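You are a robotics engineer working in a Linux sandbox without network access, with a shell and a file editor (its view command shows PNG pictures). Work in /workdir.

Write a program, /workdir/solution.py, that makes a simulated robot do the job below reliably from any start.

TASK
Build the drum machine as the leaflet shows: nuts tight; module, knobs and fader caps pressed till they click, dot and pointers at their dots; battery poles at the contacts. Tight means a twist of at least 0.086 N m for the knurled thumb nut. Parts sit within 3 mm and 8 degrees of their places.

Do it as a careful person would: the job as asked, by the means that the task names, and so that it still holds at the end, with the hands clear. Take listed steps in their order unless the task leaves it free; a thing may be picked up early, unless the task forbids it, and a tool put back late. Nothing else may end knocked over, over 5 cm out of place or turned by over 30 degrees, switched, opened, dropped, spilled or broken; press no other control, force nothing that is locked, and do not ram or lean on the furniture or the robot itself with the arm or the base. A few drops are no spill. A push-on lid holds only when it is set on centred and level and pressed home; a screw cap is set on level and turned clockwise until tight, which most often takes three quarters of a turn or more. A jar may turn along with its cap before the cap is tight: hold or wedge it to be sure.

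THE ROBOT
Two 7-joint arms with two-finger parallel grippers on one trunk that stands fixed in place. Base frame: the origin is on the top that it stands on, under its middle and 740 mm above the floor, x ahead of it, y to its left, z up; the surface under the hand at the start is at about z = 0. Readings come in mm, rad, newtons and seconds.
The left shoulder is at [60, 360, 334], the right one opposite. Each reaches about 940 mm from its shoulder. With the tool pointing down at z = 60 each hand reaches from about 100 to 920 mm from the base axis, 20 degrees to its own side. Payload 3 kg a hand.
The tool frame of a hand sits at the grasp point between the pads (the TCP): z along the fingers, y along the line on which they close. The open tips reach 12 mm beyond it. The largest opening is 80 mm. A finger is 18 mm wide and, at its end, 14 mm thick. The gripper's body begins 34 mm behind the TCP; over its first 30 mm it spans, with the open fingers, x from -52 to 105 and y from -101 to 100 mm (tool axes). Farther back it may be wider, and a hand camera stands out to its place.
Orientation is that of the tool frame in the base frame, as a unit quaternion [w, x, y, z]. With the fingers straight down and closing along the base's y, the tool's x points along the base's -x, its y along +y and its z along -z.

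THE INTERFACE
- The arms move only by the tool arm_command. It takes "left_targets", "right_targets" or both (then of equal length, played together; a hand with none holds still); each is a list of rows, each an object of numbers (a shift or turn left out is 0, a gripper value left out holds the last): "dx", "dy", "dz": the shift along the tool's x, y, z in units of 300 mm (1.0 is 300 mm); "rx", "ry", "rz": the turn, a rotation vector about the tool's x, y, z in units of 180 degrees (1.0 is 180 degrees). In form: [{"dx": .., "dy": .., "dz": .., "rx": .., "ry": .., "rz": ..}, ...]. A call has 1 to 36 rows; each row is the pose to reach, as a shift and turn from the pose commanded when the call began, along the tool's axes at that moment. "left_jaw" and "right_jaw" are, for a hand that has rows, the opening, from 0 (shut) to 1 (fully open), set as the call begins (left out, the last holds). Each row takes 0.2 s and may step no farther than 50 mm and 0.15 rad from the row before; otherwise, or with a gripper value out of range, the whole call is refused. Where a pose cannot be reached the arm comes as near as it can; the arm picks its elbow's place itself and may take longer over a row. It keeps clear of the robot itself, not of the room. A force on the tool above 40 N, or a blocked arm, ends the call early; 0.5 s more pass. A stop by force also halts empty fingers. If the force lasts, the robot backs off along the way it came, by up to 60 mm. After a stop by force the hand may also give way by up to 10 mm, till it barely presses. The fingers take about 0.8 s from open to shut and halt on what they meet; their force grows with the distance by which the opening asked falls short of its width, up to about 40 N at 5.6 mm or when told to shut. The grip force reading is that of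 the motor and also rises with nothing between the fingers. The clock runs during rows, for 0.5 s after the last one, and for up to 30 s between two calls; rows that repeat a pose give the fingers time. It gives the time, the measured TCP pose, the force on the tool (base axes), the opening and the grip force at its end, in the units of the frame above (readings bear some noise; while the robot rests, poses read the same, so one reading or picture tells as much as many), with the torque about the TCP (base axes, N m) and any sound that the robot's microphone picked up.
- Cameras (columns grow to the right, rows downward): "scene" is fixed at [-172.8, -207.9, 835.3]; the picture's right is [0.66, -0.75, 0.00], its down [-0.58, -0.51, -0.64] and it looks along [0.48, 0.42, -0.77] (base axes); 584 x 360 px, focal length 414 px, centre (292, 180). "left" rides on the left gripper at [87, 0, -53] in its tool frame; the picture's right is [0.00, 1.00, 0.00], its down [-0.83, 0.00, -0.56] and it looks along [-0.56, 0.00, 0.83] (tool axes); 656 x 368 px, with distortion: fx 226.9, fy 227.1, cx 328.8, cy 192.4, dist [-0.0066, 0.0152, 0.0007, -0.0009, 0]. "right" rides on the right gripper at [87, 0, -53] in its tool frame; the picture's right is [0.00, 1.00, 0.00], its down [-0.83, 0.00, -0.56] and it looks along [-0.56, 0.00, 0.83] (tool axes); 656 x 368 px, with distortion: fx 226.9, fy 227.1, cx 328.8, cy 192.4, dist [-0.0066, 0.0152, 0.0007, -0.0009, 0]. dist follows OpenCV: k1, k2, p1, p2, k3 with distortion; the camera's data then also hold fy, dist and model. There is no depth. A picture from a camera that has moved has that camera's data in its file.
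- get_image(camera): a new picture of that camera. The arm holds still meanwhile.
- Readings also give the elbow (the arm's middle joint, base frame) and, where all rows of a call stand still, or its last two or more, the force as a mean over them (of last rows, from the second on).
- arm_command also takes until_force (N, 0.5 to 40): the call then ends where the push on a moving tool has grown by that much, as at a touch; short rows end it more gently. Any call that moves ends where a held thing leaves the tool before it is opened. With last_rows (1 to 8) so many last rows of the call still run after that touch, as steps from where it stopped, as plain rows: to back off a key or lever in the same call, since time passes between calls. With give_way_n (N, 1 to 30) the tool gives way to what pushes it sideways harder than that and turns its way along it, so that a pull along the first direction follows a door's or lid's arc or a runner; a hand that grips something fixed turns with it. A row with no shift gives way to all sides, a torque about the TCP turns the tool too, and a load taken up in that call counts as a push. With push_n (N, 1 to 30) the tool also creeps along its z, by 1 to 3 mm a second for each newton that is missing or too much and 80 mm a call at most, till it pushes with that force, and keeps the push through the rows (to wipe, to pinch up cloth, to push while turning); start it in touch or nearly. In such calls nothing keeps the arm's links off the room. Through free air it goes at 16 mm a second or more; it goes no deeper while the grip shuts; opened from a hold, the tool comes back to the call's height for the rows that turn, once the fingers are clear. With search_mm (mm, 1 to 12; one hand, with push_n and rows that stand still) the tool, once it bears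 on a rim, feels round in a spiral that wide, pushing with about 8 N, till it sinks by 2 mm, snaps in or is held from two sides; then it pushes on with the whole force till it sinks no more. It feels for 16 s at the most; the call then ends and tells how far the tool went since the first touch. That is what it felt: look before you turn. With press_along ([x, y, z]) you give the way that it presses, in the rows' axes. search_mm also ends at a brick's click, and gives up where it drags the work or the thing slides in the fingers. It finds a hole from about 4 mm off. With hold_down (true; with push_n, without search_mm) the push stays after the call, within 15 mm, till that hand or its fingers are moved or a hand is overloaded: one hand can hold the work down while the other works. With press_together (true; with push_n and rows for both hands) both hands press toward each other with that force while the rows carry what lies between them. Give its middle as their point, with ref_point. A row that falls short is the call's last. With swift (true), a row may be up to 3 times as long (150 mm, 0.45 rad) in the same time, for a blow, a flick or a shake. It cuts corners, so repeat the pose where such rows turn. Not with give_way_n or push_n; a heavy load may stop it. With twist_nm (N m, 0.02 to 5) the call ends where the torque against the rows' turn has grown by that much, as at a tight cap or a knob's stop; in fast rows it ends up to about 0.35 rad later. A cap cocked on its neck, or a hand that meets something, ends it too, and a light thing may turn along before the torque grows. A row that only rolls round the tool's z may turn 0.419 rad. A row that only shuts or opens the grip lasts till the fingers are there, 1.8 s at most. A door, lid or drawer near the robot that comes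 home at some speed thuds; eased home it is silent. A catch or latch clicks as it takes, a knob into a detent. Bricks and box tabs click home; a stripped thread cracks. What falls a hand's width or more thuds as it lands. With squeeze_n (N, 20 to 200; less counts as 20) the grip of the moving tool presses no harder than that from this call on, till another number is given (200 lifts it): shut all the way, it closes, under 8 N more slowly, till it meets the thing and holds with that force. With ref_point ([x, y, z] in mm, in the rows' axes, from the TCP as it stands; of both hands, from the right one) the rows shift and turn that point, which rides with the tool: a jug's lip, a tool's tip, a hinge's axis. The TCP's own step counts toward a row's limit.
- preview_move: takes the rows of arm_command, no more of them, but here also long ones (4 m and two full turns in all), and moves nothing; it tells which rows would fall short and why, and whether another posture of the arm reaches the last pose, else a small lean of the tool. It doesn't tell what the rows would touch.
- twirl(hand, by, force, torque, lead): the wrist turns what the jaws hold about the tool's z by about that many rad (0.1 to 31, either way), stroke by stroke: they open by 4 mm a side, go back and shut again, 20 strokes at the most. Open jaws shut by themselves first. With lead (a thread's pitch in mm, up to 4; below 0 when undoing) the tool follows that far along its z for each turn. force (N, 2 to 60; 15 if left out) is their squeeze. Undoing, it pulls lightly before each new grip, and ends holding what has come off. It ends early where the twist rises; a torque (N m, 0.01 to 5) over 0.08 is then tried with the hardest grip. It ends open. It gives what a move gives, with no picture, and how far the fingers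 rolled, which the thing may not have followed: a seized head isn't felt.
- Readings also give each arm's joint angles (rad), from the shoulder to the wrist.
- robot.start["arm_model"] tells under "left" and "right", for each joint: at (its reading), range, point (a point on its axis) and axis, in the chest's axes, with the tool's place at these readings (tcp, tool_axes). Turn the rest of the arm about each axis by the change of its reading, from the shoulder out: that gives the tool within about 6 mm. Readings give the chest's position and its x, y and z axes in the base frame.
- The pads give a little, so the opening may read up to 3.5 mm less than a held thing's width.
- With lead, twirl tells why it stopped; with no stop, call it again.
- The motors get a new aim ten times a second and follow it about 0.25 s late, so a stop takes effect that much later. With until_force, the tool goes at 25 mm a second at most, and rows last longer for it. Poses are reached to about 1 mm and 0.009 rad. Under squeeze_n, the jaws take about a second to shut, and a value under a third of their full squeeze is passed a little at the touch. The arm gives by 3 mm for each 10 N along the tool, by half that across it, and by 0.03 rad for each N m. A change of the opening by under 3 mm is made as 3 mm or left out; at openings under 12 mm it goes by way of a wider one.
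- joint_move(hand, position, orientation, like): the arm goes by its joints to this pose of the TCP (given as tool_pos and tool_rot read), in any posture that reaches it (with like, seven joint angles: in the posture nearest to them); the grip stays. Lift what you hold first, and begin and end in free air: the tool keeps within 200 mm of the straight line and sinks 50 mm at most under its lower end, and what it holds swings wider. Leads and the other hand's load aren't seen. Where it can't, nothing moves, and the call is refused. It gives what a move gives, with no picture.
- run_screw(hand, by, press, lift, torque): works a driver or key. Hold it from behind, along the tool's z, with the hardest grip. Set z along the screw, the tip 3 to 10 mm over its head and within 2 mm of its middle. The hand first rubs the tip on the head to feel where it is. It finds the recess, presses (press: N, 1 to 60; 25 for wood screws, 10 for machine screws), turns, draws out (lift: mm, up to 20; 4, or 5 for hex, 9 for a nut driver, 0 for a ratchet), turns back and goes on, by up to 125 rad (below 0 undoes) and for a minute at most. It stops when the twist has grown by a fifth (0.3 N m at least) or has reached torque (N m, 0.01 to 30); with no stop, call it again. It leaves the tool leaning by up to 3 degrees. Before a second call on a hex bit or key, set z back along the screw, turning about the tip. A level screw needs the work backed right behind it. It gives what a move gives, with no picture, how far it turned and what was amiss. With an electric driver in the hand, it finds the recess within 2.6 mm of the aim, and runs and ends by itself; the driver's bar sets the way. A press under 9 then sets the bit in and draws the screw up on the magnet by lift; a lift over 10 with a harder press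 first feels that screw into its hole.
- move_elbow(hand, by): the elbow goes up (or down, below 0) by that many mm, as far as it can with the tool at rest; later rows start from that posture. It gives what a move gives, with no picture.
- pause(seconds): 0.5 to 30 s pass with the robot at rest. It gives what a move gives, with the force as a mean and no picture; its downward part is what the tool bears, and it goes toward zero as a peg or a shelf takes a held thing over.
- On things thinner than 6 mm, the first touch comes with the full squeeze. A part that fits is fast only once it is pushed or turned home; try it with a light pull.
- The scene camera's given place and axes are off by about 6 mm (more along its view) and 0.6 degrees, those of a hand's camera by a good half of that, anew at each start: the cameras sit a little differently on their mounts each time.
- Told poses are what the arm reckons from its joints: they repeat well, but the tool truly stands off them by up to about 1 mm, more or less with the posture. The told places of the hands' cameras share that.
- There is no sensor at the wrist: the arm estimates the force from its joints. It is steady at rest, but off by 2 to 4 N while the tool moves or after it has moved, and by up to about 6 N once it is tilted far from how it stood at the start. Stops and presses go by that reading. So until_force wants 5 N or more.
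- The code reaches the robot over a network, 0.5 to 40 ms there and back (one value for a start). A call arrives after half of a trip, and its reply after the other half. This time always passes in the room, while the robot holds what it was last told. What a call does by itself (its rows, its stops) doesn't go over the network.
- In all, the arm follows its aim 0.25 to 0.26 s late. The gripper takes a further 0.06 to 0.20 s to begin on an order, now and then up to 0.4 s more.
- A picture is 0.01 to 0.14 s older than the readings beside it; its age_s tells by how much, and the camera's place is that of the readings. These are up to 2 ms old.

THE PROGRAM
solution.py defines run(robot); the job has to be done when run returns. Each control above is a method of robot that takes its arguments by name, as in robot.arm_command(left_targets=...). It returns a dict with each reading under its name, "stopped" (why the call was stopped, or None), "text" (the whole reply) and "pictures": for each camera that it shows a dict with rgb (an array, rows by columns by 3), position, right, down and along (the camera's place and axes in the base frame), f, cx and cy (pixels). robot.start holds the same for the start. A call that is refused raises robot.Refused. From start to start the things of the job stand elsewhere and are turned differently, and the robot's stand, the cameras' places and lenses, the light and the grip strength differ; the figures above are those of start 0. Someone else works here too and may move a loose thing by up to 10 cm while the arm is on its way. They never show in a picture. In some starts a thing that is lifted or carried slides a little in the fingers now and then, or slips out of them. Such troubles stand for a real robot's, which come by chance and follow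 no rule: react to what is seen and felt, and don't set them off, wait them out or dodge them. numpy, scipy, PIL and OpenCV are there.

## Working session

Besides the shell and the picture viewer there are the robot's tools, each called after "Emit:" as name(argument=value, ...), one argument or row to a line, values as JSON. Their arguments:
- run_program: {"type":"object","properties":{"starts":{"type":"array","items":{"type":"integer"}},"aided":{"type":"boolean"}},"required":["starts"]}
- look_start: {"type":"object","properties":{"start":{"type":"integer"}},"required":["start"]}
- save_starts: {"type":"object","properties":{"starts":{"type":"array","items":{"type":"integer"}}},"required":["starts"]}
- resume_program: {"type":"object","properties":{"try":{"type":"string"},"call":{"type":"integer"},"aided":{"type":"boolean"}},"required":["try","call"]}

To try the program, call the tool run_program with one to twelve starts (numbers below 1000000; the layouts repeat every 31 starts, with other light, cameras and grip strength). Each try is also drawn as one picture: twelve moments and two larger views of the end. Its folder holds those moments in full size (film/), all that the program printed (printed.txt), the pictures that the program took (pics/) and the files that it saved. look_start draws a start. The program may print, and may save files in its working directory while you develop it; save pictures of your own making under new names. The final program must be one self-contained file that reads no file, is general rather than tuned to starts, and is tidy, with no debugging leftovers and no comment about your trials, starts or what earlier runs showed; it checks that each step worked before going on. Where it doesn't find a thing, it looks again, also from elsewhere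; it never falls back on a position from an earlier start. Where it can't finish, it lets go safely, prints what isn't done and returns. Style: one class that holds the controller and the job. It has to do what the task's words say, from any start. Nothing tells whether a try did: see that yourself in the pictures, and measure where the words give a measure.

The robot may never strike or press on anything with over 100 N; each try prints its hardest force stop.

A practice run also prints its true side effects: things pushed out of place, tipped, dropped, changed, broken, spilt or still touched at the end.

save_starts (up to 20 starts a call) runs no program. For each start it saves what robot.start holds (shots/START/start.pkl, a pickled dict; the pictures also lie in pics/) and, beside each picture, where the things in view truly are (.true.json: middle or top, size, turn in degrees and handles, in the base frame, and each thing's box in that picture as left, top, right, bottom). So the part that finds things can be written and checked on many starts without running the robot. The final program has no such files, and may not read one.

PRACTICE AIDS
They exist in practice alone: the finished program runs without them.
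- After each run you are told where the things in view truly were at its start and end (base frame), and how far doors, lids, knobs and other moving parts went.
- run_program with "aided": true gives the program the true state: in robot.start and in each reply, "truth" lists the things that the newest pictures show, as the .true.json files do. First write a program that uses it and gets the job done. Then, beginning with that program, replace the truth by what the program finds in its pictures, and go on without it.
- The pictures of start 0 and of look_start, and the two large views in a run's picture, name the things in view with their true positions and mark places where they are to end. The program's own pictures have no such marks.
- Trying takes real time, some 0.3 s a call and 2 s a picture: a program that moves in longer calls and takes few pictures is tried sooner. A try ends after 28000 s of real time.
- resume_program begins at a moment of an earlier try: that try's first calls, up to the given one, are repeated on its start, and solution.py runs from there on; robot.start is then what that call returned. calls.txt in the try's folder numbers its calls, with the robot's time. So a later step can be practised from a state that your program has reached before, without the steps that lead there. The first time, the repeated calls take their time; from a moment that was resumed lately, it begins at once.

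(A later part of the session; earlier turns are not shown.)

```bash
cd /workdir && cat src/55_plan.py src/50_survey.py src/45_case.py
```

```text
    # ------------------------------------------------------------------ plans

    def _grip(self, kind, yaw):
        """An upright tool pose on a part, in the part's frame."""
        return self._down(*(HANDLE if kind == "plate" else (0.0, 0.0)), HANDLING[kind].tips + TIP, yaw)

    @staticmethod
    def _span(kind, grip):
        """The width of a part between the fingers."""
        length, width = SOLIDS[kind][kind == "plate"][:2]
        length = BATTERY_LENGTH if kind == "battery" else length
        return np.abs(grip[:2, 1]) @ [length, width] if width else length

    def _dip(self, hand, pose, foot, opening, ignore, near=None, slack=0.0):
        """The goal from which a hand goes straight down to a pose, where its part's foot is that high."""
        for top in (CARRY_HEIGHT, LOW_CARRY_HEIGHT):
            poses = [self._raised(pose, share * (top - foot)) for share in (0.0, 0.5, 1.0)]
            goal = self._reach(hand, poses, opening, ignore=ignore, near=near, slack=slack,
                               other_joints=self._rest_posture(self._other(hand), pose[:3, 3]))
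            if goal or np.linalg.norm(pose[:2, 3] - self.arms[hand].shoulder[:2]) > 300:
                return goal
        return None

    def _raised(self, pose, height):
        """A tool pose drawn up by some height, and back a little if the tool leans."""
        return self._shifted(pose, *(-height * pose[:2, 2]), height)

    def _pick(self, hand, part, grip, opening, ignore=(), slack=0.0):
        """The goal from which a hand can take a part in some grip, or None."""
        foot = min(part.pose[2, 3], self._outline(part.kind, part.pose)[:, 2].min())
        pick = self._dip(hand, part.pose @ grip, foot, opening, [*self._under(part), *ignore], self._joints(hand), slack)
        if pick:
            vars(pick).update(part=part, grip=grip, opening=opening)
        return pick

    def _bites(self, part):
        """Tool poses all round a part in which the fingers get a hold on it, squarely or not.

        They come with their stance (yaw, lean, roll), the part's half width in them and a cost.
        """
        main = 2 if not SOLIDS[part.kind][0][1] else np.abs(part.pose[2, :3]).argmin()
        square = np.degrees(np.arctan2(*part.pose[1::-1, main]))
        table = np.array(list(product(square + np.arange(0, 360, 15), LEANS, (0, -10, 10, -20, 20),
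                                      (0, -6, 6, -12, 12, -18, 18), (3, 0, -2.5, -5))))
        stances, along, depth = table[:, :3], table[:, 3:4], table[:, 4:]
        poses = np.tile(np.eye(4), (len(table), 1, 1))
        poses[:, :3, :3] = Rotation.from_euler("ZYX", stances, degrees=True).as_matrix() @ POINTING_DOWN[:3, :3]
        poses[:, :3, 3] = self._middle(part) + along * poses[:, :3, 0] + (depth - TIP) * poses[:, :3, 2]
        skin = np.vstack([self._along(self._ring(length, width, x, y, z), 2.5)[:, :3]
                          for length, width, foot, top, x, y, _ in SOLIDS[part.kind][part.kind == "plate":]
                          for z in np.linspace(foot, top, 2 + int((top - foot) / 3))])
        x, y, z = np.moveaxis(np.float32(self._apply(part.pose, skin) - poses[:, None, :3, 3]) @ np.float32(poses[:, :3, :3]), 2, 0)
        between, gripped = (np.abs(x) < 10) & (z < TIP + 1), (np.abs(x) < 7.5) & (z < TIP - 2)
        halves = np.array([(side * y * between).max(1) for side in (-1, 1)])
        touching = np.min([(gripped & (side * y > half[:, None] - 1)).sum(1) for side, half in zip((-1, 1), halves)], 0)
        costs = 8 / np.sqrt(touching + 0.1) + np.ptp(halves, axis=0) / 2 + np.abs(table[:, 1:4]) @ [1 / 20, 1 / 6, 1 / 10]
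        good = (touching >= 2) & (halves.min(0) > 4.5)
        return poses[good], stances[good], halves.max(0)[good], costs[good]

    def _pinches(self, part):
        """The best hold on a part in each stance that leaves the hand room.

        If these are few, the hand may come down beside the part, and sweep it in as it shuts.
        """
        centred, stances, halves, costs = self._bites(part)
        pinches = {}
        for room, aside in ((GRIP_ROOM, 0), (3.5, 0), (17, 12), (17, -12), (29, 24), (29, -24)):
            if aside and len(pinches) > 40:
                break
            poses = centred.copy()
            poses[:, :2, 3] += aside * poses[:, :2, 1]
            gaps = self._pinch_gaps(part, poses, halves, room)
            for index in np.flatnonzero((gaps > 0) & (halves + room <= FULL_OPENING / 2)):
                stance = tuple(stances[index])
                pinch = SimpleNamespace(grip=np.linalg.inv(part.pose) @ poses[index], lean=stance[1],
                                        opening=2 * (halves[index] + room),
                                        cost=costs[index] + np.sqrt(abs(room - GRIP_ROOM)) + max(4 - gaps[index] / 3, 0))
                pinches[stance] = self._cheapest([pinch, pinches.get(stance)])
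        return list(pinches.values())

    def _pinch_gaps(self, part, poses, halves, room):
        """For tool poses on a part of some half widths, by how much the open hand has more room than it needs."""
        def placed(points, spreads=np.zeros(1)):
            spread = points[:, :3] + spreads[:, None, None] * np.sign(points[:, 1:2]) * [0, 1, 0]
            return poses[:, None, :3, 3] + spread @ np.swapaxes(poses[:, :3, :3], 1, 2)

        fingers = np.vstack([FINGER_SPHERES, FINGER_SPHERES * [1, -1, 1, 1]])
        middles = np.concatenate([placed(HAND_SPHERES), placed(fingers, halves + room)], 1)
        radii = np.r_[HAND_SPHERES[:, 3], fingers[:, 3]]
        bases = np.vstack([self._base_spheres(hand) for hand in HANDS])
        gaps = np.minimum.reduce([self._room_gap(middles, radii, self._under(part)) - ROOM_GAP,
                                  self._gap(middles, radii, bases) - self.berth,
                                  (middles[..., 2] - radii)[:, :len(HAND_SPHERES)].min(1) - 2 - ROOM_GAP])
        swept = placed(self._finger_points(room), halves)
        free = (gaps > 0) & (swept[..., 2].min(1) > 1.5)
        things = [other for other in self.loose if self._apart(other, part) < 80 and (other is not part or part.kind == "plate")]
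        things += [self._thing("works", None, self.case.pose), *self._fitted()] * self._aloft(part)
        for thing in things:
            free[free] = self._distance(thing, swept[free]).min(1, initial=np.inf) > 1.2
        return gaps * free

    @staticmethod
    def _finger_points(room):
        """Points, in the frame of a shut tool, that fill the fingers and the room that they take to open a little."""
        return np.array([(x, side * y, z) for z, half, thick in ((TIP, 9, FINGER), (-5, 9, 15), (-22, 11, 27))
                         for x in np.linspace(-half, half, 4) for side in (-1, 1) for y in np.linspace(1.5, room + thick, 6)])

    def _reachable(self, part, pinches, count):
        """Picks for the cheapest of some pinches that an arm can reach, till there are so many."""
        picks = []
        for pinch in sorted(pinches, key=lambda pinch: pinch.cost):
            for pick in filter(None, (self._pick(hand, part, pinch.grip, pinch.opening) for hand in HANDS)):
                pick.pinch, pick.cost = pinch, pick.cost + pinch.cost
                picks.append(pick)
            if sum(pick.cost < FLIP + pinch.cost for pick in picks) >= count:
                break
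        return sorted(picks, key=lambda pick: pick.cost)[:count]

    def _crowded(self, step, grip):
        """Whether a finger in some grip would come down on a pad that sits beside a step's seat."""
        return step.kind == "pad" and abs(grip[0, 1]) > 0.5 and any(
            other.seat[1:] == step.seat[1:] and abs(other.seat[0] - step.seat[0]) < 50 for other in self.done)

    def _seatings(self, hand, step):
        """The ways in which a hand can bring a part to a step's seat: the one that it holds, or any."""
        way, held = HANDLING[step.kind], self.held[hand]
        if held:
            grips = [self._pose(yaw=turn) @ np.linalg.inv(held.pose) for turn in range(0, 360, way.turn)]
        else:
            grips = [self._grip(step.kind, yaw) for yaw in way.grips]
        seatings = []
        for grip in grips:
            seating = self._dip(hand, self._seat(step) @ grip, step.seat[2], self._span(step.kind, grip) + way.free,
                                [self.case], *((self._joints(hand), SLACK) if held else ()))
            if seating and step.kind == "nut":
                back, on = self._stroke(hand, seating.joints, self._rest_posture(self._other(hand), seating.pose[:3, 3]))
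                seating.cost += 400 / (back + on) - on / 400 if back + on >= (50 if held else 60) and on >= 25 else np.inf
                seating.cost += FLIP * (abs(seating.joints[4]) > 1.5)
            if seating and np.isfinite(seating.cost):
                vars(seating).update(grip=grip, yaw=round(self._yaw(grip)), cost=seating.cost + 6 * self._crowded(step, grip))
                seatings.append(seating)
        return seatings

    def _stroke(self, hand, joints, other_joints=None):
        """By how many degrees a hand in some posture can roll anticlockwise and clockwise."""
        rolls = np.arange(-260, 261, 5)
        sweep = joints + np.outer(np.radians(rolls), np.eye(7)[6])
        robot, room, _ = self._gaps(hand, sweep, 30.0, ignore=[self.case], other_joints=other_joints)
        limits = self.arms[hand].limits[6]
        clear = ((robot > np.minimum(self.berth + 4, robot[rolls == 0] - 1)) & (room > 8)
                 & (np.abs(sweep[:, 6] - limits.mean()) < np.ptp(limits) / 2 - 0.55))
        stretches = ndimage.label(clear | (rolls == 0))[0]
        window = rolls[stretches == stretches[rolls == 0]]
        return -window[0], window[-1]

    def _plan(self, parts, step, seatings, ignore=()):
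        """The cheapest way to take one of some parts straight to a step's seat, or None."""
        way = HANDLING[step.kind]
        plans = []
        for hand, part, yaw in product(HANDS, parts, way.grips):
            fitting = [seating for seating in seatings[hand] if (seating.yaw - yaw) % way.turn == 0]
            grip = self._grip(step.kind, yaw)
            pick = fitting and self._pick(hand, part, grip, self._span(step.kind, grip) + 2 * GRIP_ROOM, ignore)
            plans += [SimpleNamespace(pick=pick, seating=seating, spot=None,
                                      cost=pick.cost + seating.cost + 0.3 * np.abs(pick.joints - seating.joints).sum()
                                      + (hand in self.parked) - part.measured) for seating in fitting if pick]
        return self._cheapest(plans)

    def _spots(self, part, yaw, hands):
        """Free places on the table for a part, the handiest first for some hands."""
        places = np.array(list(product(range(140, 560, 20), range(-600, 701, 20), [0.0])))
        outline = self._outline(part.kind, self._pose(yaw=yaw)) * [1, 1, 0]
        points = places[:, None] + np.vstack([outline, outline / 2, outline[:1] * 0]) + [0, 0, 3]
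        radii = np.zeros(points.shape[1])
        bases = np.vstack([self._base_spheres(hand) for hand in HANDS])
        room = np.minimum(self._room_gap(points, radii, [part]), self._gap(points, radii, bases))
        cost = np.linalg.norm(places - part.pose[:3, 3], axis=1) - (6 if part.astray else 3) * np.minimum(room, 60 + 70 * part.astray)
        for hand in HANDS:
            reach = np.linalg.norm(places[:, :2] - self.arms[hand].shoulder[:2], axis=1)
            cost += 3 * np.maximum(320 - reach, (reach - 730) * (hand in hands)).clip(0)
        cost += 3 * np.maximum(220 - np.linalg.norm(places, axis=1), 0)
        cost[room < (8 if part.kind == "plate" else 28)] = np.inf
        return [self._pose(*places[index], yaw) for index in np.argsort(cost)[:30:5] if np.isfinite(cost[index])]

    def _relay_plan(self, parts, step, seatings):
        """A way to set one of some parts down where it can be taken straight to a step's seat, or None."""
        picks = [pick for part in parts for pick in self._reachable(part, self._pinches(part), 6)]
        finisher = self._cheapest(seatings["left"] + seatings["right"]).hand
        for pick, turn in product(sorted(picks, key=lambda pick: pick.cost)[:6], (0, 30, -30, 90, -90, 180)):
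            relays = []
            for spot in self._spots(pick.part, self._yaw(pick.part.pose) + turn, (pick.hand, finisher)):
                drop = self._dip(pick.hand, spot @ pick.grip, 0.0, pick.opening, [pick.part], pick.joints)
                plan = drop and self._plan([self._thing(*self._sort(step), spot)], step, seatings, [pick.part])
                if plan:
                    relays.append(SimpleNamespace(pick=pick, spot=spot, cost=pick.cost + drop.cost + plan.cost
                                                  + 0.3 * np.abs(drop.joints - pick.joints).sum()))
            if relays:
                return self._cheapest(relays)
        return None
    # ------------------------------------------------------------------ survey

    def _rise(self):
        """Takes both hands from where they start to a height that clears all that stands about."""
        for hand in HANDS:
            x, _, z = self.aim[hand][:3, 3]
            self._line(hand, self._shifted(self.aim[hand], x=min(0, 590 - x), z=max(0, 370 - z)), rest=0)

    def _take_over(self, hand, point):
        """Gets the other arm out of the way of work at a point."""
        self._park(self._other(hand), point)

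    def _survey(self):
        """Maps the room, finds the kit and calibrates both cameras."""
        self._rise()
        views = []
        for hand in HANDS:
            self._take_over(hand, np.array([320.0, 60.0]))
            views += filter(None, [self._look(hand, x, y) for x, y in SURVEY_SPOTS[hand]])
        self.case = self._find_large("case", views)
        if not self.case:
            raise self.Trouble("the case is not to be seen")
        self._carve(views)
        for hand in reversed(HANDS):
            self._calibrate(hand, [view for view in views if view.camera == hand])
        self.loose = list(filter(None, [self._find_large("plate", views)]))
        for part in self._parts_in(views):
            if sum(self._sort(part) == self._sort(other) for other in self.loose) < STOCK[self._sort(part)]:
                self.loose.append(part)
        self.solid[:] = True
        self._carve(views)

    def _calibrate(self, hand, views):
        """Finds how a hand's camera sits on its mount, from several sides of the empty case.

        The board is found in each picture by itself first; then one mount has to explain them all.
        """
        def misses(values):
            placed = self._apply(self._twisted(self.case.pose, values[:3] @ ON_TABLE), points)
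            return np.concatenate([values[3:] * np.repeat([0.1, 1.0], 3)]
                                  + [(self._project(view, placed, values[3:]) - pixels).ravel() for view, pixels in seen])

        views = [view for view in views if self._showing(view, self.case.pose) > 0.4] + self._circle([hand], self.case.pose, 3)
        shots = [self._case_shots(view)[0] for view in views]
        ways = list(zip(np.eye(3), (range(-14, 15, 2), range(-14, 15, 2), (-6, 0, 6))))
        fits = [self._fit([shot], self._hunt([shot], self.case.pose, ways), np.eye(6), (5, 3, 2, 2), stiffness=0.1)
                for shot in shots]
        points = self._board_edges()[::8, :3]
        seen = [(view, self._project(view, self._apply(fit.pose, points))) for view, fit in zip(views, fits) if fit.share > 0.65]
        rough = least_squares(misses, np.zeros(9), loss="soft_l1").x
        fit = self._fit(shots, self._twisted(self.case.pose, rough[:3] @ ON_TABLE), ON_TABLE, (3, 2, 2), rough[3:])
        if len(seen) < 3 or fit.share < 0.65:
            raise self.Trouble(f"the {hand} camera's pictures of the case do not agree")
        self.case.pose, self.mount[hand] = fit.pose, fit.mount

    def _circle(self, hands, pose, count):
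        """Close pictures of a place on the table, from sides that lie far apart."""
        goals = []
        for hand, yaw, (x, y) in product(hands, range(0, 360, 45), [(0, 0), (70, 0), (-70, 0), (0, 70), (0, -70)]):
            goal = self._reach(hand, [pose @ self._down(x, y, 115, yaw)], near=self._joints(hand),
                               other_joints=self._rest_posture(self._other(hand), pose[:3, 3]))
            if goal:
                goal.cost += np.hypot(x, y) / 100 + 2 * (hand in self.parked) + max(SWING_GAP - goal.gap, 0) / 4
                goals.append(goal)
        views = []
        for _ in range(min(count + 3, len(goals))):
            goal, *goals = sorted(goals, key=lambda goal: goal.cost)
            with suppress(self.Trouble):
                views.append(self._view_from(goal))
            if len(views) == count:
                break
            for other in goals:
                other.cost += 1.5 * (1 + goal.pose[:3, 0] @ other.pose[:3, 0]) ** 2 + 2 * (other.hand != goal.hand)
        if not views:
            raise self.Trouble("no camera can get close enough")
        return views

    def _view_from(self, goal):
        """Takes a hand to a goal and gives its camera's picture from there, once it is at rest."""
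        self._take_over(goal.hand, goal.pose[:3, 3])
        self._travel(goal)
        self._play(goal.hand, [self.aim[goal.hand]])
        return self._snap(goal.hand)


    # ------------------------------------------------------------------ models to fit

    def _part_shots(self, view, kind):
        """Shots of a part: of its top's rim, which no shadow blurs, and of its mark."""
        hidden = self._finger_mask(view)
        if kind == "plate":
            return [(view, view.light.min(2), lambda pose: self._plate_edges(view, pose), hidden)]
        rim = self._rim(SOLIDS[kind][0], 1.5)
        shots = [(view, view.light, lambda pose: rim, hidden)]
        if kind in MARKS:
            mark = MARKS[kind]
            edges = self._along(self._ring(*mark.shape)[::mark.sign], 0.7, margin=0.3 * bool(mark.shape[1]))
            crisp = {"knob": edges[:, 1] < 7.5, "battery": edges[:, 0] > -9}
            edges = edges[crisp[kind]] if kind in crisp else edges
            shots.append((view, view.light[..., mark.channel].copy(), lambda pose: edges, hidden))
        return shots

    def _rim(self, solid, spacing):
        """Edge points round the top of a solid, half way over its rounded edge."""
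        length, width, _, top, x, y, radius = solid
        ring = self._ring(length - 0.6 * radius, width and width - 0.6 * radius, x, y, top - 0.3 * radius)
        return self._along(ring, spacing, margin=(radius + 0.5) * bool(width))

    def _plate_edges(self, view, pose):
        """The plate's printed dots, and those edges of its face that hide their own walls."""
        top = SOLIDS["plate"][0][3]
        openings = [self._ring(32.2, 32.2, x, y, top) for x, y in SWITCHES]
        openings += [self._ring(5.3, 60.3, x, 0.0, top) for x, _ in STEMS]
        rows = np.vstack([self._along(self._ring(*SOLIDS["plate"][0][:2], z=top), 4.0, margin=2.0)]
                         + [self._along(ring[::-1], 2.5, margin=1.0) for ring in openings]
                         + [self._along(self._ring(8.4, 0, x, y, top)[::-1], 2.0) for x, y in SHAFTS])
        toward = self._apply(np.linalg.inv(pose), self._eye(view)[0]) - rows[:, :3]
        rows = rows[toward[:, 0] * rows[:, 4] < toward[:, 1] * rows[:, 3]]
        return np.vstack([rows] + [self._along(self._ring(4.1, 0, x, 82.75, top)[::-2], 2.0) for x, _ in SHAFTS])

    def _board_edges(self):
        """Outlines of the bright things on the case's board."""
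        rings = [self._ring(15.7, 15.7, x, y, 30.3) for x, y in SWITCHES]
        rings += [self._ring(9.4, 71.4, x, 0.0, 32.7) for x, _ in STEMS]
        rings.append(self._ring(37.6, 17.7, *SOCKET, 21.6))
        straight = [self._along(ring, 3.0, margin=2.0) for ring in rings]
        round_ = [self._along(self._ring(15.1, 0, x, y, 30.3), 3.0) for x, y in SHAFTS]
        return np.vstack(straight + round_)

    def _case_shots(self, view, hide=()):
        """Shots of the case's face as it is by now, the board or the plate, and of its cheeks."""
        steps = self.done + [self.placed] * bool(self.placed)
        fitted = [hull for step in steps if step.kind != "plate" for hull in self._hulls(step.kind, self._seat(step))]
        hidden = self._finger_mask(view) | self._paint(view, [*hide, *fitted], grow=2)
        rims = np.vstack([self._rim(solid, 5.0) for solid in SOLIDS["case"]])
        cheeks = view, view.light, lambda pose: rims, hidden
        for step in steps:
            if step.kind == "plate":
                return [(view, view.light.min(2), lambda pose: self._plate_edges(
                    view, pose @ self._pose(*step.seat)) + [*step.seat, 0, 0, 0], hidden), cheeks]
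        board = self._board_edges()
        return [(view, view.light[..., 0].copy(), lambda pose: board, hidden), cheeks]

    def _seat(self, step, turn=0.0):
        return self.case.pose @ self._pose(*step.seat, turn)
```

```bash
cd /workdir && cat dev/full.py dev/xlib.py dev/base.py; cat tmp/ed.py; cat lg.sh sm.sh dg.sh; cat tmp/t105.py
```

```text
class E(X):
    MAXTROUBLE = 36

    def _fit(self, shots, pose, freedoms, reaches, mount=None, **k):
        f = super()._fit(shots, pose, freedoms, reaches, mount, **k)
        if mount is not None: self.log('CAL', len(shots), self.show(f.pose), f.mount, f.matched, round(f.share, 2))
        elif not self.quiet: self.log('    fit', len(shots), len(freedoms), self.show(f.pose), 'd', self._between(pose, f.pose), f.matched, round(f.share, 2))
        return f
    quiet = False
    troubles = 0

    def _find_large(self, kind, views):
        self.quiet = True
        try: r = super()._find_large(kind, views)
        finally: self.quiet = False
        self.log('FOUND', kind, r and (self.show(r.pose), r.score))
        return r

    def _survey(self):
        self.tag = 'survey'
        super()._survey()
        self.logtruth('case')
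        pickle.dump(dict(mount=self.mount, case=self.case, loose=self.loose, solid=self.solid, distances=self.distances.astype(np.float16), wall=self.wall, table_tint=self.table_tint), open('world.pkl', 'wb'))
        self.log('LOOSE', len(self.loose), [(p.kind, p.colour, round(float(p.score), 1)) for p in self.loose if p.score < 1.5 or p.colour == 'black'])

    def _snap(self, camera):
        v = super()._snap(camera)
        k = self.pics[-1]; k.case = self.case and self.case.pose.copy(); k.done = len(self.done); k.placed = bool(self.placed)
        k.held = self.held.get(camera) and (self.held[camera].thing.kind, self.held[camera].pose.copy())
        k.loose = [(p.kind, p.colour, p.pose.copy()) for p in self.loose]
        return v

    def guard(self, name, f, *a):
        try:
            return f(*a)
        except self.Trouble as e:
            self.log('TROUBLE', name, e, '@', [l.name for l in traceback.extract_tb(e.__traceback__)][2:]); self.troubles += 1
            if self.troubles > self.MAXTROUBLE: raise RuntimeError('too many troubles')
            raise

    def _attempt(self):
        step = self._undone()[0]
        self.log(f'STEP {len(self.done)} {step.kind} {step.colour} t{self.state["clock"]:.0f} real {time.time() - self.t0:.0f} call {self.ncall}')
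        self.guard('attempt', super()._attempt)

    def _recover(self):
        self.tag = 'recover'
        if self.lost:
            self.log('SLIP', self.lost.thing.kind, 'from', self.lost.thing.pose[:2, 3], 'at', self._tool(self.lost.hand)[:3, 3])
            kind = self.lost.thing.kind
            self.guard('recover', super()._recover); self.logtruth(kind)
        else:
            self.guard('recover', super()._recover)

    def _update(self, view):
        before = [(p, p.pose.copy()) for p in self.loose]
        super()._update(view)
        for p, pose in before:
            if not any(p is o for o in self.loose): self.log('GONE', p.kind, p.colour, pose[:2, 3])
            elif np.abs(pose - p.pose).max() > 6: self.log('MOVED', p.kind, p.colour, pose[:2, 3], p.pose[:2, 3])
        for p in self.loose:
            if not any(p is o for o, _ in before): self.log('NEW', p.kind, p.colour, p.pose[:2, 3], round(p.score, 2))

    def _hover(self, pick):
        self.tag = 'hover ' + pick.part.kind
        self.log('  HOVER', pick.hand, self.show(pick.part.pose), 'grip', self.show(pick.grip), 'w', round(pick.opening), 'cost', round(pick.cost, 1))
        return super()._hover(pick)

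    def _regrip(self, step):
        self.tag = 'regrip ' + step.kind; self.log('REGRIP')
        return super()._regrip(step)

    def _search(self, sort, first=()):
        self.tag = 'search'; self.log('SEARCH', sort, first)
        return super()._search(sort, first)

    def _examine(self, part):
        self.tag = 'examine ' + part.kind
        t = time.process_time(); r = super()._examine(part)
        self.log('EXAMINED', r, part.kind, self._middle(part), 'up', part.pose[2, :3], 'astray', part.astray, 'cpu', round(time.process_time() - t, 1))
        self.near(part)
        return r

    def near(self, part):
        for t in self.truth or []:
            if part.kind in t['name'] and np.hypot(*(self._middle(part)[:2] - t['centre'][:2])) < 40:
                self.log('    TRUTH', t['name'], t['centre'], t['yaw'], t['tilt'], t['foot_top_z'])

    def _pick_up(self, pick):
        if pick.part.astray: self.log('  STRAYPICK', pick.hand, self.show(pick.part.pose @ pick.grip), pick.pinch.lean, pick.pinch.end, round(pick.opening, 1), round(pick.cost, 1))
        return super()._pick_up(pick)

    def _point(self, hand):
        self.tag = 'point knob'
        super()._point(hand); self.log('  POINTED', self.show(self._in_case(hand)))

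    def _check_hold(self, view):
        before = self.held[view.camera].pose
        r = super()._check_hold(view)
        self.log('  HOLD', self.held[view.camera].thing.kind, self._between(view.tool @ before, view.tool @ self.held[view.camera].pose), r)
        return r

    def _on_seat(self, view, step):
        p = super()._on_seat(view, step)
        self.log('  ONSEAT', step.kind, None if p is None else self._between(self._seat(step), p))
        return p

    def _grasp(self, pick):
        self.tag = 'grasp ' + pick.part.kind
        super()._grasp(pick)
        self.log('  HELD', self.show(np.linalg.inv(self.held[pick.hand].pose)))

    def _deliver(self, hand, step):
        self.tag = 'seat ' + step.kind
        return super()._deliver(hand, step)

    def _set_down(self, hand, spots):
        self.tag = 'setdown'; self.log('RELAY', hand, self.held[hand].thing.kind)
        return super()._set_down(hand, spots)

    def _align(self, hand, pose):
        super()._align(hand, pose); self.log('  ALIGNED', self._between(self._tool(hand), pose))

    def _insert(self, hand, step, grip):
        try: super()._insert(hand, step, grip)
        finally:
            if self.held[hand]: self.log('  INSERTED', step.kind, 'foot-rest', round(self._in_case(hand)[2, 3] - HANDLING[step.kind].rest, 1), 'off', self._between(self._seat(step) @ grip, self._tool(hand)))

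    def _verify(self, hand, step):
        self.tag = 'verify ' + step.kind
        try: super()._verify(hand, step)
        finally:
            seat = self._seat(step)[:2, 3]
            for t in self.truth or []:
                if 'case' in t['name'] or np.hypot(*(seat - t['centre'][:2])) < 15 and step.kind in t['name']:
                    self.log('    TRUTH', t['name'], t['centre'], t['yaw'], t['tilt'], t['foot_top_z'])


JOB = E


PL = np.eye(6)[[0, 1, 5]]
XY = np.eye(6)[[0, 1]]


class X(Dev):
    def go(self, hand, pose):
        qs = self._solve(hand, pose)
        cost = self._strain(hand, qs) + 0.05 * np.abs(qs - self._joints(hand)).sum(1)
        return self._swing(hand, pose, qs[cost.argmin()])

    def true(self, name, k=0):
        t = [t for t in self.truth if name in t['name']][k]
        return self._pose(t['centre'][0], t['centre'][1], 0, t['yaw'])

    def logtruth(self, *names):
        for t in self.truth or []:
            if any(n in t['name'] for n in names):
                self.log('    TRUTH', t['name'], t['centre'], t['yaw'], t['tilt'], t['foot_top_z'])

    def pic(self, hand, tag):
        self.tag = tag
        return self._snap(hand)

    def calib(self, hand, case, yaws):
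        E = self._board_edges(); shots = []
        for yaw, z in yaws:
            self.go(hand, self._down(case[0, 3], case[1, 3], z, yaw))
            v = self.pic(hand, 'calib'); shots.append((v, v.rgb[..., 0].copy(), lambda p: E, self._finger_mask(v)))
        f = self._fit(shots, case, PL, [8, 6, 4, 3, 2, 2], np.zeros(6))
        self.mount[hand], self.case = f.mount, f.pose
        self.log('CAL', hand, self.show(f.pose), f.mount.tolist(), f.share)

    def fitpart(self, v, kind, pose, free=PL, reaches=(5, 3, 2)):
        g = self._fit([self._part_shot(v, kind)], pose, free, reaches)
        self.log('FIT', kind, self.show(g.pose), g.matched, round(g.share, 2))
        return g.pose

    def fitcase(self, v, hide=()):
        g = self._fit(self._case_shots(v, hide), self.case, PL, [4, 2, 2])
        self.log('FIT case', self.show(g.pose), g.matched, round(g.share, 2))
        return g.pose

    def known5(self):
        self.mount['left'] = np.array([2.3, 0.55, -3.6, -0.12, -0.08, 0.06]); self.mount['right'] = np.array([-2.06, 0.26, -2.13, 0.26, 0.27, -0.21]); self.case = self._pose(311.0, 30.2, 0, -90.15)

    def grab(self, h, kind, p, width, tip, gyaw=0, free=PL, squeeze=None):
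        p0 = p
        self.go(h, p @ self._down(0, 0, 120, gyaw))
        self._line(h, p @ self._down(0, 0, 55, gyaw), opening=min(80, width + 20))
        p = self.fitpart(self.pic(h, kind + ' hover'), kind, p, free)
        self._line(h, p @ self._down(0, 0, TIP + tip, gyaw))
        self.pic(h, kind + ' before grip')
        self._jaws(h, 0, **({'squeeze_n': squeeze} if squeeze else {}))
        v = self.pic(h, kind + ' gripped')
        held = np.linalg.inv(self._tool(h)) @ p; held[1, 3] = 0
        self._line(h, self._shifted(self.aim[h], z=80))
        if self.state[h + '_width'] < 2: raise self.Trouble('lost')
        self.pic(h, kind + ' lifted')
        return held

    def bring(self, h, kind, held, tgt, z):
        r = self.go(h, self._shifted(tgt @ np.linalg.inv(held), z=60))
        if r['stopped']: raise self.Trouble('lost')
        self._line(h, self._shifted(tgt @ np.linalg.inv(held), z=z + 10))
        self.pic(h, kind + ' over seat')
        self._line(h, self._shifted(tgt @ np.linalg.inv(held), z=z))
        self.log('  err', self._between(tgt, self._tool(h) @ held))

    def steps(self, h, held, tgt, n, dz=2, fmax=12):
        for k in range(n):
            r = self._line(h, self._shifted(self.aim[h], z=-dz), rest=2)
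            self.log('  err', self._between(tgt, self._tool(h) @ held))
            if r['stopped'] or r[h + '_force'][2] > fmax: break

    def fetch(self, h, kind, name, p, width, tip, tgt, z, gyaw=0, free=PL, sym=360, **k):
        for _ in range(3):
            try:
                held = self.grab(h, kind, p, width, tip, gyaw, free, **k)
                self.bring(h, kind, held, tgt, z)
                return held
            except self.Trouble:
                self._line(h, self._shifted(self.aim[h], z=60), opening=80)
                self.pic(h, 'lost')
                ts = [t for t in self.truth if name in t['name']]
                t = min(ts, key=lambda t: np.hypot(*(np.array(t['centre'][:2]) - self._tool(h)[:2, 3])))
                self.log('LOST', t)
                y0 = self._yaw(p)
                p = self._pose(*t['centre'][:2], 0, y0 if sym == 0 else y0 + (t['yaw'] - y0 + sym / 2) % sym - sym / 2)

    def preview(self, h, pose):
        tw = self._between(self.aim[h], pose).reshape(2, 3) @ self.aim[h][:3, :3] / [[300.], [180.]]
        t = time.time()
        r = self.robot.preview_move(**{h + '_targets': [dict(zip(("dx", "dy", "dz", "rx", "ry", "rz"), tw.ravel().tolist()))]})
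        self.log('PREVIEW', h, self.show(pose), r['text'][-230:].split('(row 1:')[-1], round(time.time() - t, 1))


import pickle, time, traceback
np.set_printoptions(precision=2, suppress=True, linewidth=220)


class Spy:
    def __init__(self, robot):
        self.inner = robot

    def __getattr__(self, name):
        return getattr(self.inner, name)

    def get_image(self, **k):
        self.last = self.inner.get_image(**k)
        return self.last


class Dev(DrumMachineBuilder):
    def __init__(self, robot):
        self.f = open('log.txt', 'w'); self.pics = []; self.tag = ''; self.t0 = time.time(); self.ncall = 0
        self.truth = robot.start.get('truth')
        super().__init__(Spy(robot))

    def log(self, *a):
        print(*a, file=self.f, flush=True)

    def show(self, pose):
        tilt = np.degrees(np.arccos(np.clip(abs(pose[2, 2]), 0, 1)))
        return f"{pose[:3, 3]} y{self._yaw(pose):.1f} t{tilt:.1f}"

    def _call(self, control, **arguments):
        t = time.time()
        hand = arguments.get('hand') or ('left' if 'left_targets' in arguments else 'right')
        opts = {k: (len(v) if k.endswith('targets') else (round(v * 80, 1) if k.endswith('jaw') else v)) for k, v in arguments.items() if k not in ('hand', 'orientation', 'like', 'position')}
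        try:
            r = super()._call(control, **arguments)
        except self.Trouble as e:
            self.log('   REFUSED', control, opts, e, *(('to', np.array(arguments['position']), 'q', np.array(arguments['like']) * self.arms[hand].signs, 'from', self._joints(hand), 'other', self._joints(self._other(hand))) if control == 'joint_move' else ())); raise
        self.ncall += 1
        extra = ' | '.join(l for l in r['text'].split('\n') if not l.startswith(('left_', 'right_', 'chest', 'clock', 'left joints', 'right joints', 'truth')))
        self.log(f"  #{self.ncall} {control[:5]} {hand[0]} {opts} -> {self.show(self._tool(hand))} F{r[hand+'_force']} T{r[hand+'_torque']} w{r[hand+'_width']} g{r[hand+'_grip_force']} q{self._joints(hand)} t{r['clock']:.0f} r{time.time()-t:.1f}", ('STOP ' + str(r['stopped'])) if r['stopped'] else '', extra)
        return r

    def _snap(self, camera):
        view = super()._snap(camera)
        self.ncall += 1
        self.truth = self.robot.last.get('truth')
        keep = SimpleNamespace(**{k: v for k, v in vars(view).items() if k not in ('rgb', 'light')}); keep.tag = self.tag; keep.truth = self.truth
        keep.mount = self.mount[camera].copy(); keep.case = None
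        keep.joints = {h: self._joints(h) for h in HANDS}; keep.tools = {h: self._tool(h) for h in HANDS}
        view.index = keep.index = len(self.pics)
        self.log(f"  #{self.ncall} pic {len(self.pics)} {camera} {self.tag}")
        self.pics.append(keep)
        if len(self.pics) % 25 == 0: self.save()
        return view

    def save(self):
        pickle.dump(self.pics, open('meta.pkl', 'wb'))

    def main(self):
        self.build()


def run(robot):
    job = JOB(robot)
    try:
        job.main()
    except Exception:
        job.log(traceback.format_exc()); print(traceback.format_exc()[-120:])
    finally:
        job.log('real time', round(time.time() - job.t0), 'cpu', round(time.process_time()), 'calls', job.ncall)
        job.save()


JOB = Dev
def sub(f,a,b,n=1):
    f='/workdir/'+f; s=open(f).read(); assert a in s,(f,a); open(f,'w').write(s.replace(a,b,n))
def func(f,name,new):
    """replaces a whole method"""
    import re
    f='/workdir/'+f; s=open(f).read()
    m=re.search(r'(    @\w+\n)?    def '+name+r'\(.*?(?=\n\n    (def |@|# ---)|\n*\Z)',s,re.S); assert m,(f,name)
    open(f,'w').write(s[:m.start()]+new.strip('\n')+s[m.end():])

def drop(f,name):
    import re
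    f='/workdir/'+f; s=open(f).read()
    m=re.search(r'\n\n(    @\w+\n)?    def '+name+r'\(.*?(?=\n\n    (def |@|# ---)|\n*\Z)',s,re.S); assert m,(f,name)
    open(f,'w').write(s[:m.start()]+s[m.end():])
#!/bin/bash
# ./lg.sh RUN START : a run's log without joints/torques
d=$(ls -d /workdir/runs/$1_start${2:-*} | tail -1); echo $d
sed -E "s/ q\[[^]]*\]//; s/ T\[[^]]*\]//; s/'(left|right)_targets': /n/; s/'(left|right)_jaw'/jaw/; s/arm_c //; s/ r[0-9]+\.[0-9]//; s/; the commanded pose is now the measured one//g; s/'until_force'/uf/; s/ t0\.[0-4]//; s/ +/ /g; s/stopped: [^|]*//; s/\[ /[/g; s/the force on the tool changed by as much as was asked[^|]*/TOUCH /; s/ \(the readings are from after the stop\)//; s/ *stops so far: [^|]*//" $d/log.txt
#!/bin/bash
# ./sm.sh RUN START.. : what went unusually in a run
r=$1; shift
for s in "$@"; do echo "== $s"; ./lg.sh $r $s | awk '/^STEP/{st=$2" "$3; if(st==last) next; last=st; n++; tm=$5} /TROUBLE|SLIP|RELAY|GONE|NEW|MOVED|REFUSED|Error|FOUND.*None|VERIFY.*BAD|out of reach|thud|crack|SEARCH/{print "["st"] "$0} /real time/{print "last step", st, tm, $0}' | cut -c1-${W:-170}; done
#!/bin/bash
# ./dg.sh RUN START : digest of a run
./lg.sh $1 $2 | awk 'f||/^STEP/{f=1;print}' | grep -v '^ #\|^ fit\|RELAY\|ALIGNED\|HOLD\|HELD\|MOVED\|HOVER\|TRUTH drum m\|^SEARCH' | sed -E 's/@.*//; s/cpu [0-9.]+$//; s/ astray//; s/real [0-9]+ call/c/' | cut -c1-${W:-130}
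from off import *
import glob
bad={(190,57),(190,58),(190,59),(190,60),(206,52),(206,53),(206,54),(206,55),(210,41),(210,44),(190,38),(117,38),(117,39)}
G=[];B=[]
for d in sorted(glob.glob('/workdir/runs/04[1267]_start*')):
    run,s=d.split('/')[-1].split('_start'); s=int(s)
    b,V=rworld(run,s)
    for k in V.meta:
        if k.tag not in('verify pad','regrip pad') or not k.placed: continue
        v=V[k.index]; b.case.pose=v.case; b.mount[v.camera]=v.mount; b._find_case=lambda h:None; b._track_case(v)
        st=min((t for t in STEPS if t.kind=='pad'),key=lambda t:np.linalg.norm(b._seat(t)[:2,3]-v.tool[:2,3]))
        if np.linalg.norm(b._seat(st)[:2,3]-v.tool[:2,3])>10: continue
        shots=b._part_shots(v,'pad'); S=b._seat(st)
        f=b._fit(shots,S,ON_TABLE,(1.5,1.5),stiffness=10.0)
        g=b._fit(shots,S,ON_TABLE,(2.5,1.5),stiffness=1.0)
        r=[f.share,g.share]
        for sg in (1,-1):
            r.append(max(b._fit(shots,S@b._pose(yaw=y)@b._pose(2.6,0,3)@b._twisted(np.eye(4),np.r_[0,0,0,0,sg*9.,0]),ON_TABLE,(3,2,1.5),stiffness=1.).share for y in range(0,360,90)))
        (B if (s,k.index) in bad else G).append(r)
G=np.array(G);B=np.array(B); print(B); print(len(G),np.percentile(G,[0,2,5,50,95,100],axis=0))
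for c in (2,3): print(c,'good',np.sort(G[:,1]-G[:,c])[:5],'bad',np.sort(B[:,1]-B[:,c])[-4:])
```

```bash
cd /workdir && grep -h 'HOLD pad' runs/04[1267]_start*/log.txt | sed -E 's/.*\[ *//; s/\].*//' | awk '{printf "%.1f\n", $3}' | sort -n | uniq -c | tr '\n' ';' | sed 's/  */ /g'; echo; for k in module battery nut knob cap plate; do echo -n "$k: "; grep -h "HOLD $k" runs/04[1267]_start*/log.txt | sed -E 's/.*\[ *//; s/\].*//' | awk '{printf "%.0f\n", $3}' | sort -n | uniq -c | tr '\n' ';' | sed 's/  */ /g'; echo; done; cat tmp/t106.py; cat src/40_vision.py
```

```text
 1 -2.2; 1 -1.0; 1 -0.7; 1 -0.6; 1 -0.5; 5 -0.4; 6 -0.3; 4 -0.2; 7 -0.1; 3 -0.0; 48 0.0; 4 0.1; 6 0.2; 6 0.3; 4 0.4; 2 0.5; 3 0.6; 1 0.7; 2 0.8; 3 0.9; 1 1.0; 1 1.4; 3 1.6; 4 1.8; 2 1.9; 2 2.0; 1 2.1; 4 2.2; 1 2.3; 1 2.5; 1 2.7;
module:  1 -2; 2 -1; 6 -0; 8 0; 2 1; 1 2;
battery:  1 -3; 1 -1; 10 -0; 12 0;
nut:  1 -2; 9 -1; 33 -0; 33 0; 9 1;
knob:  10 -1; 57 -0; 66 0; 8 1;
cap:  9 -0; 20 0; 3 1;
plate:  1 -6; 1 -3; 1 -2; 2 -1; 16 -0; 13 0;
import re,glob,numpy as np
np.set_printoptions(precision=1,suppress=True,linewidth=200)
num=lambda s:[float(x) for x in re.findall(r'-?\d+\.?\d*(?:e-?\d+)?',s)]
R=[]
for d in sorted(glob.glob('runs/04[1267]_start*')):
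    L=open(d+'/log.txt').read().split('\n'); hov=None; rel=None; tag=None
    for i,l in enumerate(L):
        m=re.search(r'pic \d+ \w+ (\w+) (\w+)',l)
        if m: tag=m.groups()
        if tag==('hover','pad') and l.strip().startswith('fit 1 3'): hov=num(l.split('fit')[1])[2:6]
        if 'REGRIP' in l: hov=None
        if tag==('hover','pad') and "'squeeze_n': 200" in l: g=num(l.split('->')[1])[:4]
        if 'INSERTED pad' in l and hov and '->' in L[i+1] and 'jaw' in L[i+1]: rel=num(L[i+1].split('->')[1])[:4]
        if 'ONSEAT pad' in l and rel and 'None' not in l:
            seat=np.array(num(L[i-1].split('fit')[1])[2:4])-num(l)[:2]
            tr=[x for x in L[i:i+22] if 'TRUTH' in x and 'pad' in x]
            tilt=num(tr[0].split(']')[1])[1] if tr else -1
            a=np.radians(g[3]); ox=(np.array(hov[:2])-g[:2])@[np.cos(a),np.sin(a)]
            a=np.radians(rel[3]); e=np.array(rel[:2])-seat
            R.append((d[14:],e@[np.cos(a),np.sin(a)]+ox,e@[-np.sin(a),np.cos(a)],rel[2]-g[2],tilt)); rel=None
A=np.array([r[1:] for r in R]); print(len(A),'rms',A[:,:2].std(0),A[:,:2].mean(0))
for r in sorted(R,key=lambda r:-max(abs(r[1]),abs(r[2])))[:22]: print(r[0],np.array(r[1:]))
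print('tilted',[ (r[0],np.array(r[1:])) for r in R if r[4]>0])
    # ------------------------------------------------------------------ pictures and model fits

    def _snap(self, camera):
        picture = self.robot.get_image(camera=camera)["pictures"][camera]
        rgb = picture["rgb"].astype(np.float32)
        view = SimpleNamespace(
            camera=camera, rgb=cv2.GaussianBlur(rgb, (0, 0), 0.6),
            light=cv2.GaussianBlur((rgb / 255) ** GAMMA, (0, 0), 0.6),
            centre=np.array(picture["position"], float),
            axes=np.stack([picture["right"], picture["down"], picture["along"]], 1),
            focal=np.array([picture["f"], picture.get("fy", picture["f"])]),
            middle=np.array([picture["cx"], picture["cy"]]),
            dist=np.array(picture.get("dist", np.zeros(5)), float), tool=None, width=0.0)
        if camera in HANDS:
            view.tool, view.width = self._tool(camera), self.state[camera + "_width"]
        return view

    def _eye(self, view, mount=None):
        """Place and axes of a view's camera, corrected by how it sits on its mount."""
        mount = self.mount[view.camera] if mount is None else mount
        return view.centre + view.axes @ mount[:3], view.axes @ cv2.Rodrigues(np.radians(mount[3:]))[0]

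    def _project(self, view, points, mount=None):
        """Pixels of points; those behind or far beside the camera land far outside the picture."""
        centre, axes = self._eye(view, mount)
        local = (np.asarray(points) - centre) @ axes
        depth = np.maximum(local[..., 2], 1.0)
        x, y = local[..., 0] / depth, local[..., 1] / depth
        k1, k2, p1, p2, k3 = view.dist
        square = np.minimum(x * x + y * y, 3.2)
        gain = 1 + square * (k1 + square * (k2 + square * k3))
        near = square < 3.2
        bent = np.stack([x * gain + near * (2 * p1 * x * y + p2 * (square + 2 * x * x)),
                         y * gain + near * (2 * p2 * x * y + p1 * (square + 2 * y * y))], -1)
        return np.clip(bent * view.focal + view.middle, -5000, 5000)

    def _backproject(self, view, pixel, height):
        """The point at a height that a pixel shows."""
        (fx, fy), (cx, cy) = view.focal, view.middle
        lens = np.array([[fx, 0, cx], [0, fy, cy], [0, 0, 1]])
        x, y = cv2.undistortPoints(np.array([[pixel]], float), lens, view.dist)[0, 0]
        centre, axes = self._eye(view)
        ray = axes @ [x, y, 1.0]
        return centre + ray * (height - centre[2]) / min(ray[2], -1e-3)

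    def _paint(self, view, hulls, grow=0):
        """Mask of the pixels covered by convex point sets."""
        mask = np.zeros(view.rgb.shape[:2], np.uint8)
        for points in hulls:
            pixels = cv2.convexHull(np.round(self._project(view, points) * 8).astype(np.int32))
            cv2.fillConvexPoly(mask, pixels, 1, shift=3)
        if grow:
            mask = cv2.dilate(mask, np.ones((2 * grow + 1,) * 2, np.uint8))
        return mask > 0

    def _hulls(self, kind, pose, shapes=SOLIDS):
        return [self._apply(pose, self._corners(solid)) for solid in shapes[kind]]

    def _finger_mask(self, view):
        """Pixels hidden by the camera's own fingers."""
        if view.tool is None:
            return np.zeros(view.rgb.shape[:2], bool)
        pieces = [[(9, 0, 12), (9, 14, 12), (9, 0, -5), (9, 14, -5)],
                  [(9, 8, -5), (9, 15, -5), (11, 10, -22), (11, 27, -22), (11, 10, -45), (11, 27, -45)]]
        return self._paint(view, [
            self._apply(view.tool, [(face * x, side * (y + view.width / 2), z)
                                    for x, y, z in piece for face in (1, -1)])
            for piece in pieces for side in (1, -1)], grow=3)

    @staticmethod
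    def _sample(image, pixels):
        pixels = np.asarray(pixels, np.float32)
        return cv2.remap(image, pixels[..., 0], pixels[..., 1], cv2.INTER_LINEAR,
                         borderMode=cv2.BORDER_REPLICATE)

    @staticmethod
    def _lookup(mask, pixels, outside):
        """A mask's values at pixels, and a given value at or beyond the picture's border."""
        column, row = np.moveaxis(np.round(pixels).astype(int), -1, 0)
        within = (column > 2) & (column < mask.shape[1] - 3) & (row > 2) & (row < mask.shape[0] - 3)
        return np.where(within, mask[row * within, column * within], outside)

    def _across(self, view, poses, edges, mount=None):
        """The pixels of a model's edge points in one or many poses, and the ways along and out of the edges."""
        pixels, ahead = (self._project(view, points @ np.swapaxes(poses[..., :3, :3], -1, -2) + poses[..., None, :3, 3], mount)
                         for points in (edges[:, :3], edges[:, :3] + 0.2 * edges[:, 3:]))
        way = (ahead - pixels) / (np.linalg.norm(ahead - pixels, axis=-1, keepdims=True) + 1e-9)
        return pixels, way, way[..., ::-1] * [-1, 1]

    def _hunt(self, shots, pose, ways, turns=(0,)):
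        """The pose, shifted by some multiples of given ways and turned, that puts its edges on the strongest steps."""
        shifts = np.array([np.sum(parts, 0) for parts in product(*(np.outer(counts, way) for way, counts in ways))])
        best = -np.inf, pose
        for turn in turns:
            poses = np.tile(pose @ self._pose(yaw=turn), (len(shifts), 1, 1))
            poses[:, :3, 3] += shifts
            scores = np.zeros(len(poses))
            for view, image, edges, hidden in shots:
                pixels, _, out = self._across(view, poses, edges(pose))
                inner, outer = (self._sample(image, pixels + side * out) ** (1 / GAMMA) for side in (-1, 1))
                step = np.linalg.norm(inner - outer, axis=2) if image.ndim == 3 else np.maximum(inner - outer, 0)
                scores += np.where(self._lookup(hidden, pixels, True), 0.15, np.sqrt(np.minimum(step, 0.25))).sum(1)
            best = max(best, (scores.max(), poses[scores.argmax()]), key=lambda pair: pair[0])
        return best[1]

    def _edge_hits(self, view, image, pose, edges, reach, hidden, mount):
        """Searches across each model edge for the step in the picture that belongs to it.

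        In an image of one channel the inner side has to be the brighter one; in a colour image
        the step is sought between the colours on its two sides.
        """
        pixels, way, out = self._across(view, pose, edges, mount)
        offsets = np.arange(-reach - 1.5, reach + 1.51, 0.25)
        across = pixels[:, None] + offsets[:, None] * out[:, None]
        profile = sum(self._sample(image, across + step * way[:, None]) for step in (-1, 0, 1)) / 3
        level = profile.reshape(len(profile), -1).mean(1) + 0.004
        profile = (profile.T * 255 / GAMMA * level ** (1 / GAMMA - 1)).T
        if profile.ndim == 3:
            contrast = profile[:, :4].mean(1) - profile[:, -4:].mean(1)
            contrast /= np.linalg.norm(contrast, axis=1, keepdims=True) + 1e-6
            profile = np.einsum("nkc,nc->nk", profile, contrast)
        fall = profile[:, :-8] - profile[:, 8:]
        best = fall.argmax(1)
        peak = np.clip(best, 2, fall.shape[1] - 3)
        before, top, after = (fall[np.arange(len(peak)), peak + step] for step in (-2, 0, 2))
        offset = offsets[4 + peak] + 0.25 * (before - after) / np.minimum(before - 2 * top + after, -1e-3)
        visible = ~self._lookup(hidden, pixels, True)
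        return SimpleNamespace(edges=edges, pixels=pixels + offset[:, None] * out, out=out, visible=visible,
                               good=visible & (best == peak) & (top > 7))

    def _fit(self, shots, pose, freedoms, reaches, mount=None, stiffness=0.0):
        """Fits a pose, and a camera's mount if one is given, to the edges in some pictures.

        A shot is (view, image, function giving the model's edges for a pose, hidden pixels), and
        the freedoms are twists. Returns the pose, the mount and the share of edges that match.
        """
        freedoms = np.array(freedoms, float).reshape(-1, 6)
        count = len(freedoms)
        values = np.zeros(count + (0 if mount is None else 6))
        prior = np.r_[np.full(count, stiffness), [0.1] * 3, [1.0] * 3][:len(values)] + 1e-3

        def unpack(values):
            return (self._twisted(pose, values[:count] @ freedoms),
                    None if mount is None else mount + values[count:])

        def misses(values):
            placed, seat = unpack(values)
            return np.concatenate([
                ((self._project(shot[0], self._apply(placed, hit.edges[hit.good, :3]), seat)
                  - hit.pixels[hit.good]) * hit.out[hit.good]).sum(1) for shot, hit in zip(shots, hits)])

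        for reach in reaches:
            placed, seat = unpack(values)
            hits = [self._edge_hits(view, image, placed, edges(placed), reach, hidden, seat)
                    for view, image, edges, hidden in shots]
            for _ in range(3):
                miss = misses(values)
                slope = np.stack([(misses(values + step) - miss) / 0.01 for step in 0.01 * np.eye(len(values))], 1)
                weight = 1 / (1 + (miss / max(0.5, reach / 4)) ** 2)
                values = values - np.linalg.solve((slope.T * weight) @ slope + np.diag(prior),
                                                  (slope.T * weight) @ miss + prior * values)
        matched = int((np.abs(misses(values)) < 1.0).sum())
        placed, seat = unpack(values)
        return SimpleNamespace(pose=placed, mount=seat, matched=matched,
                               share=matched / max(1, sum(hit.visible.sum() for hit in hits)))
```

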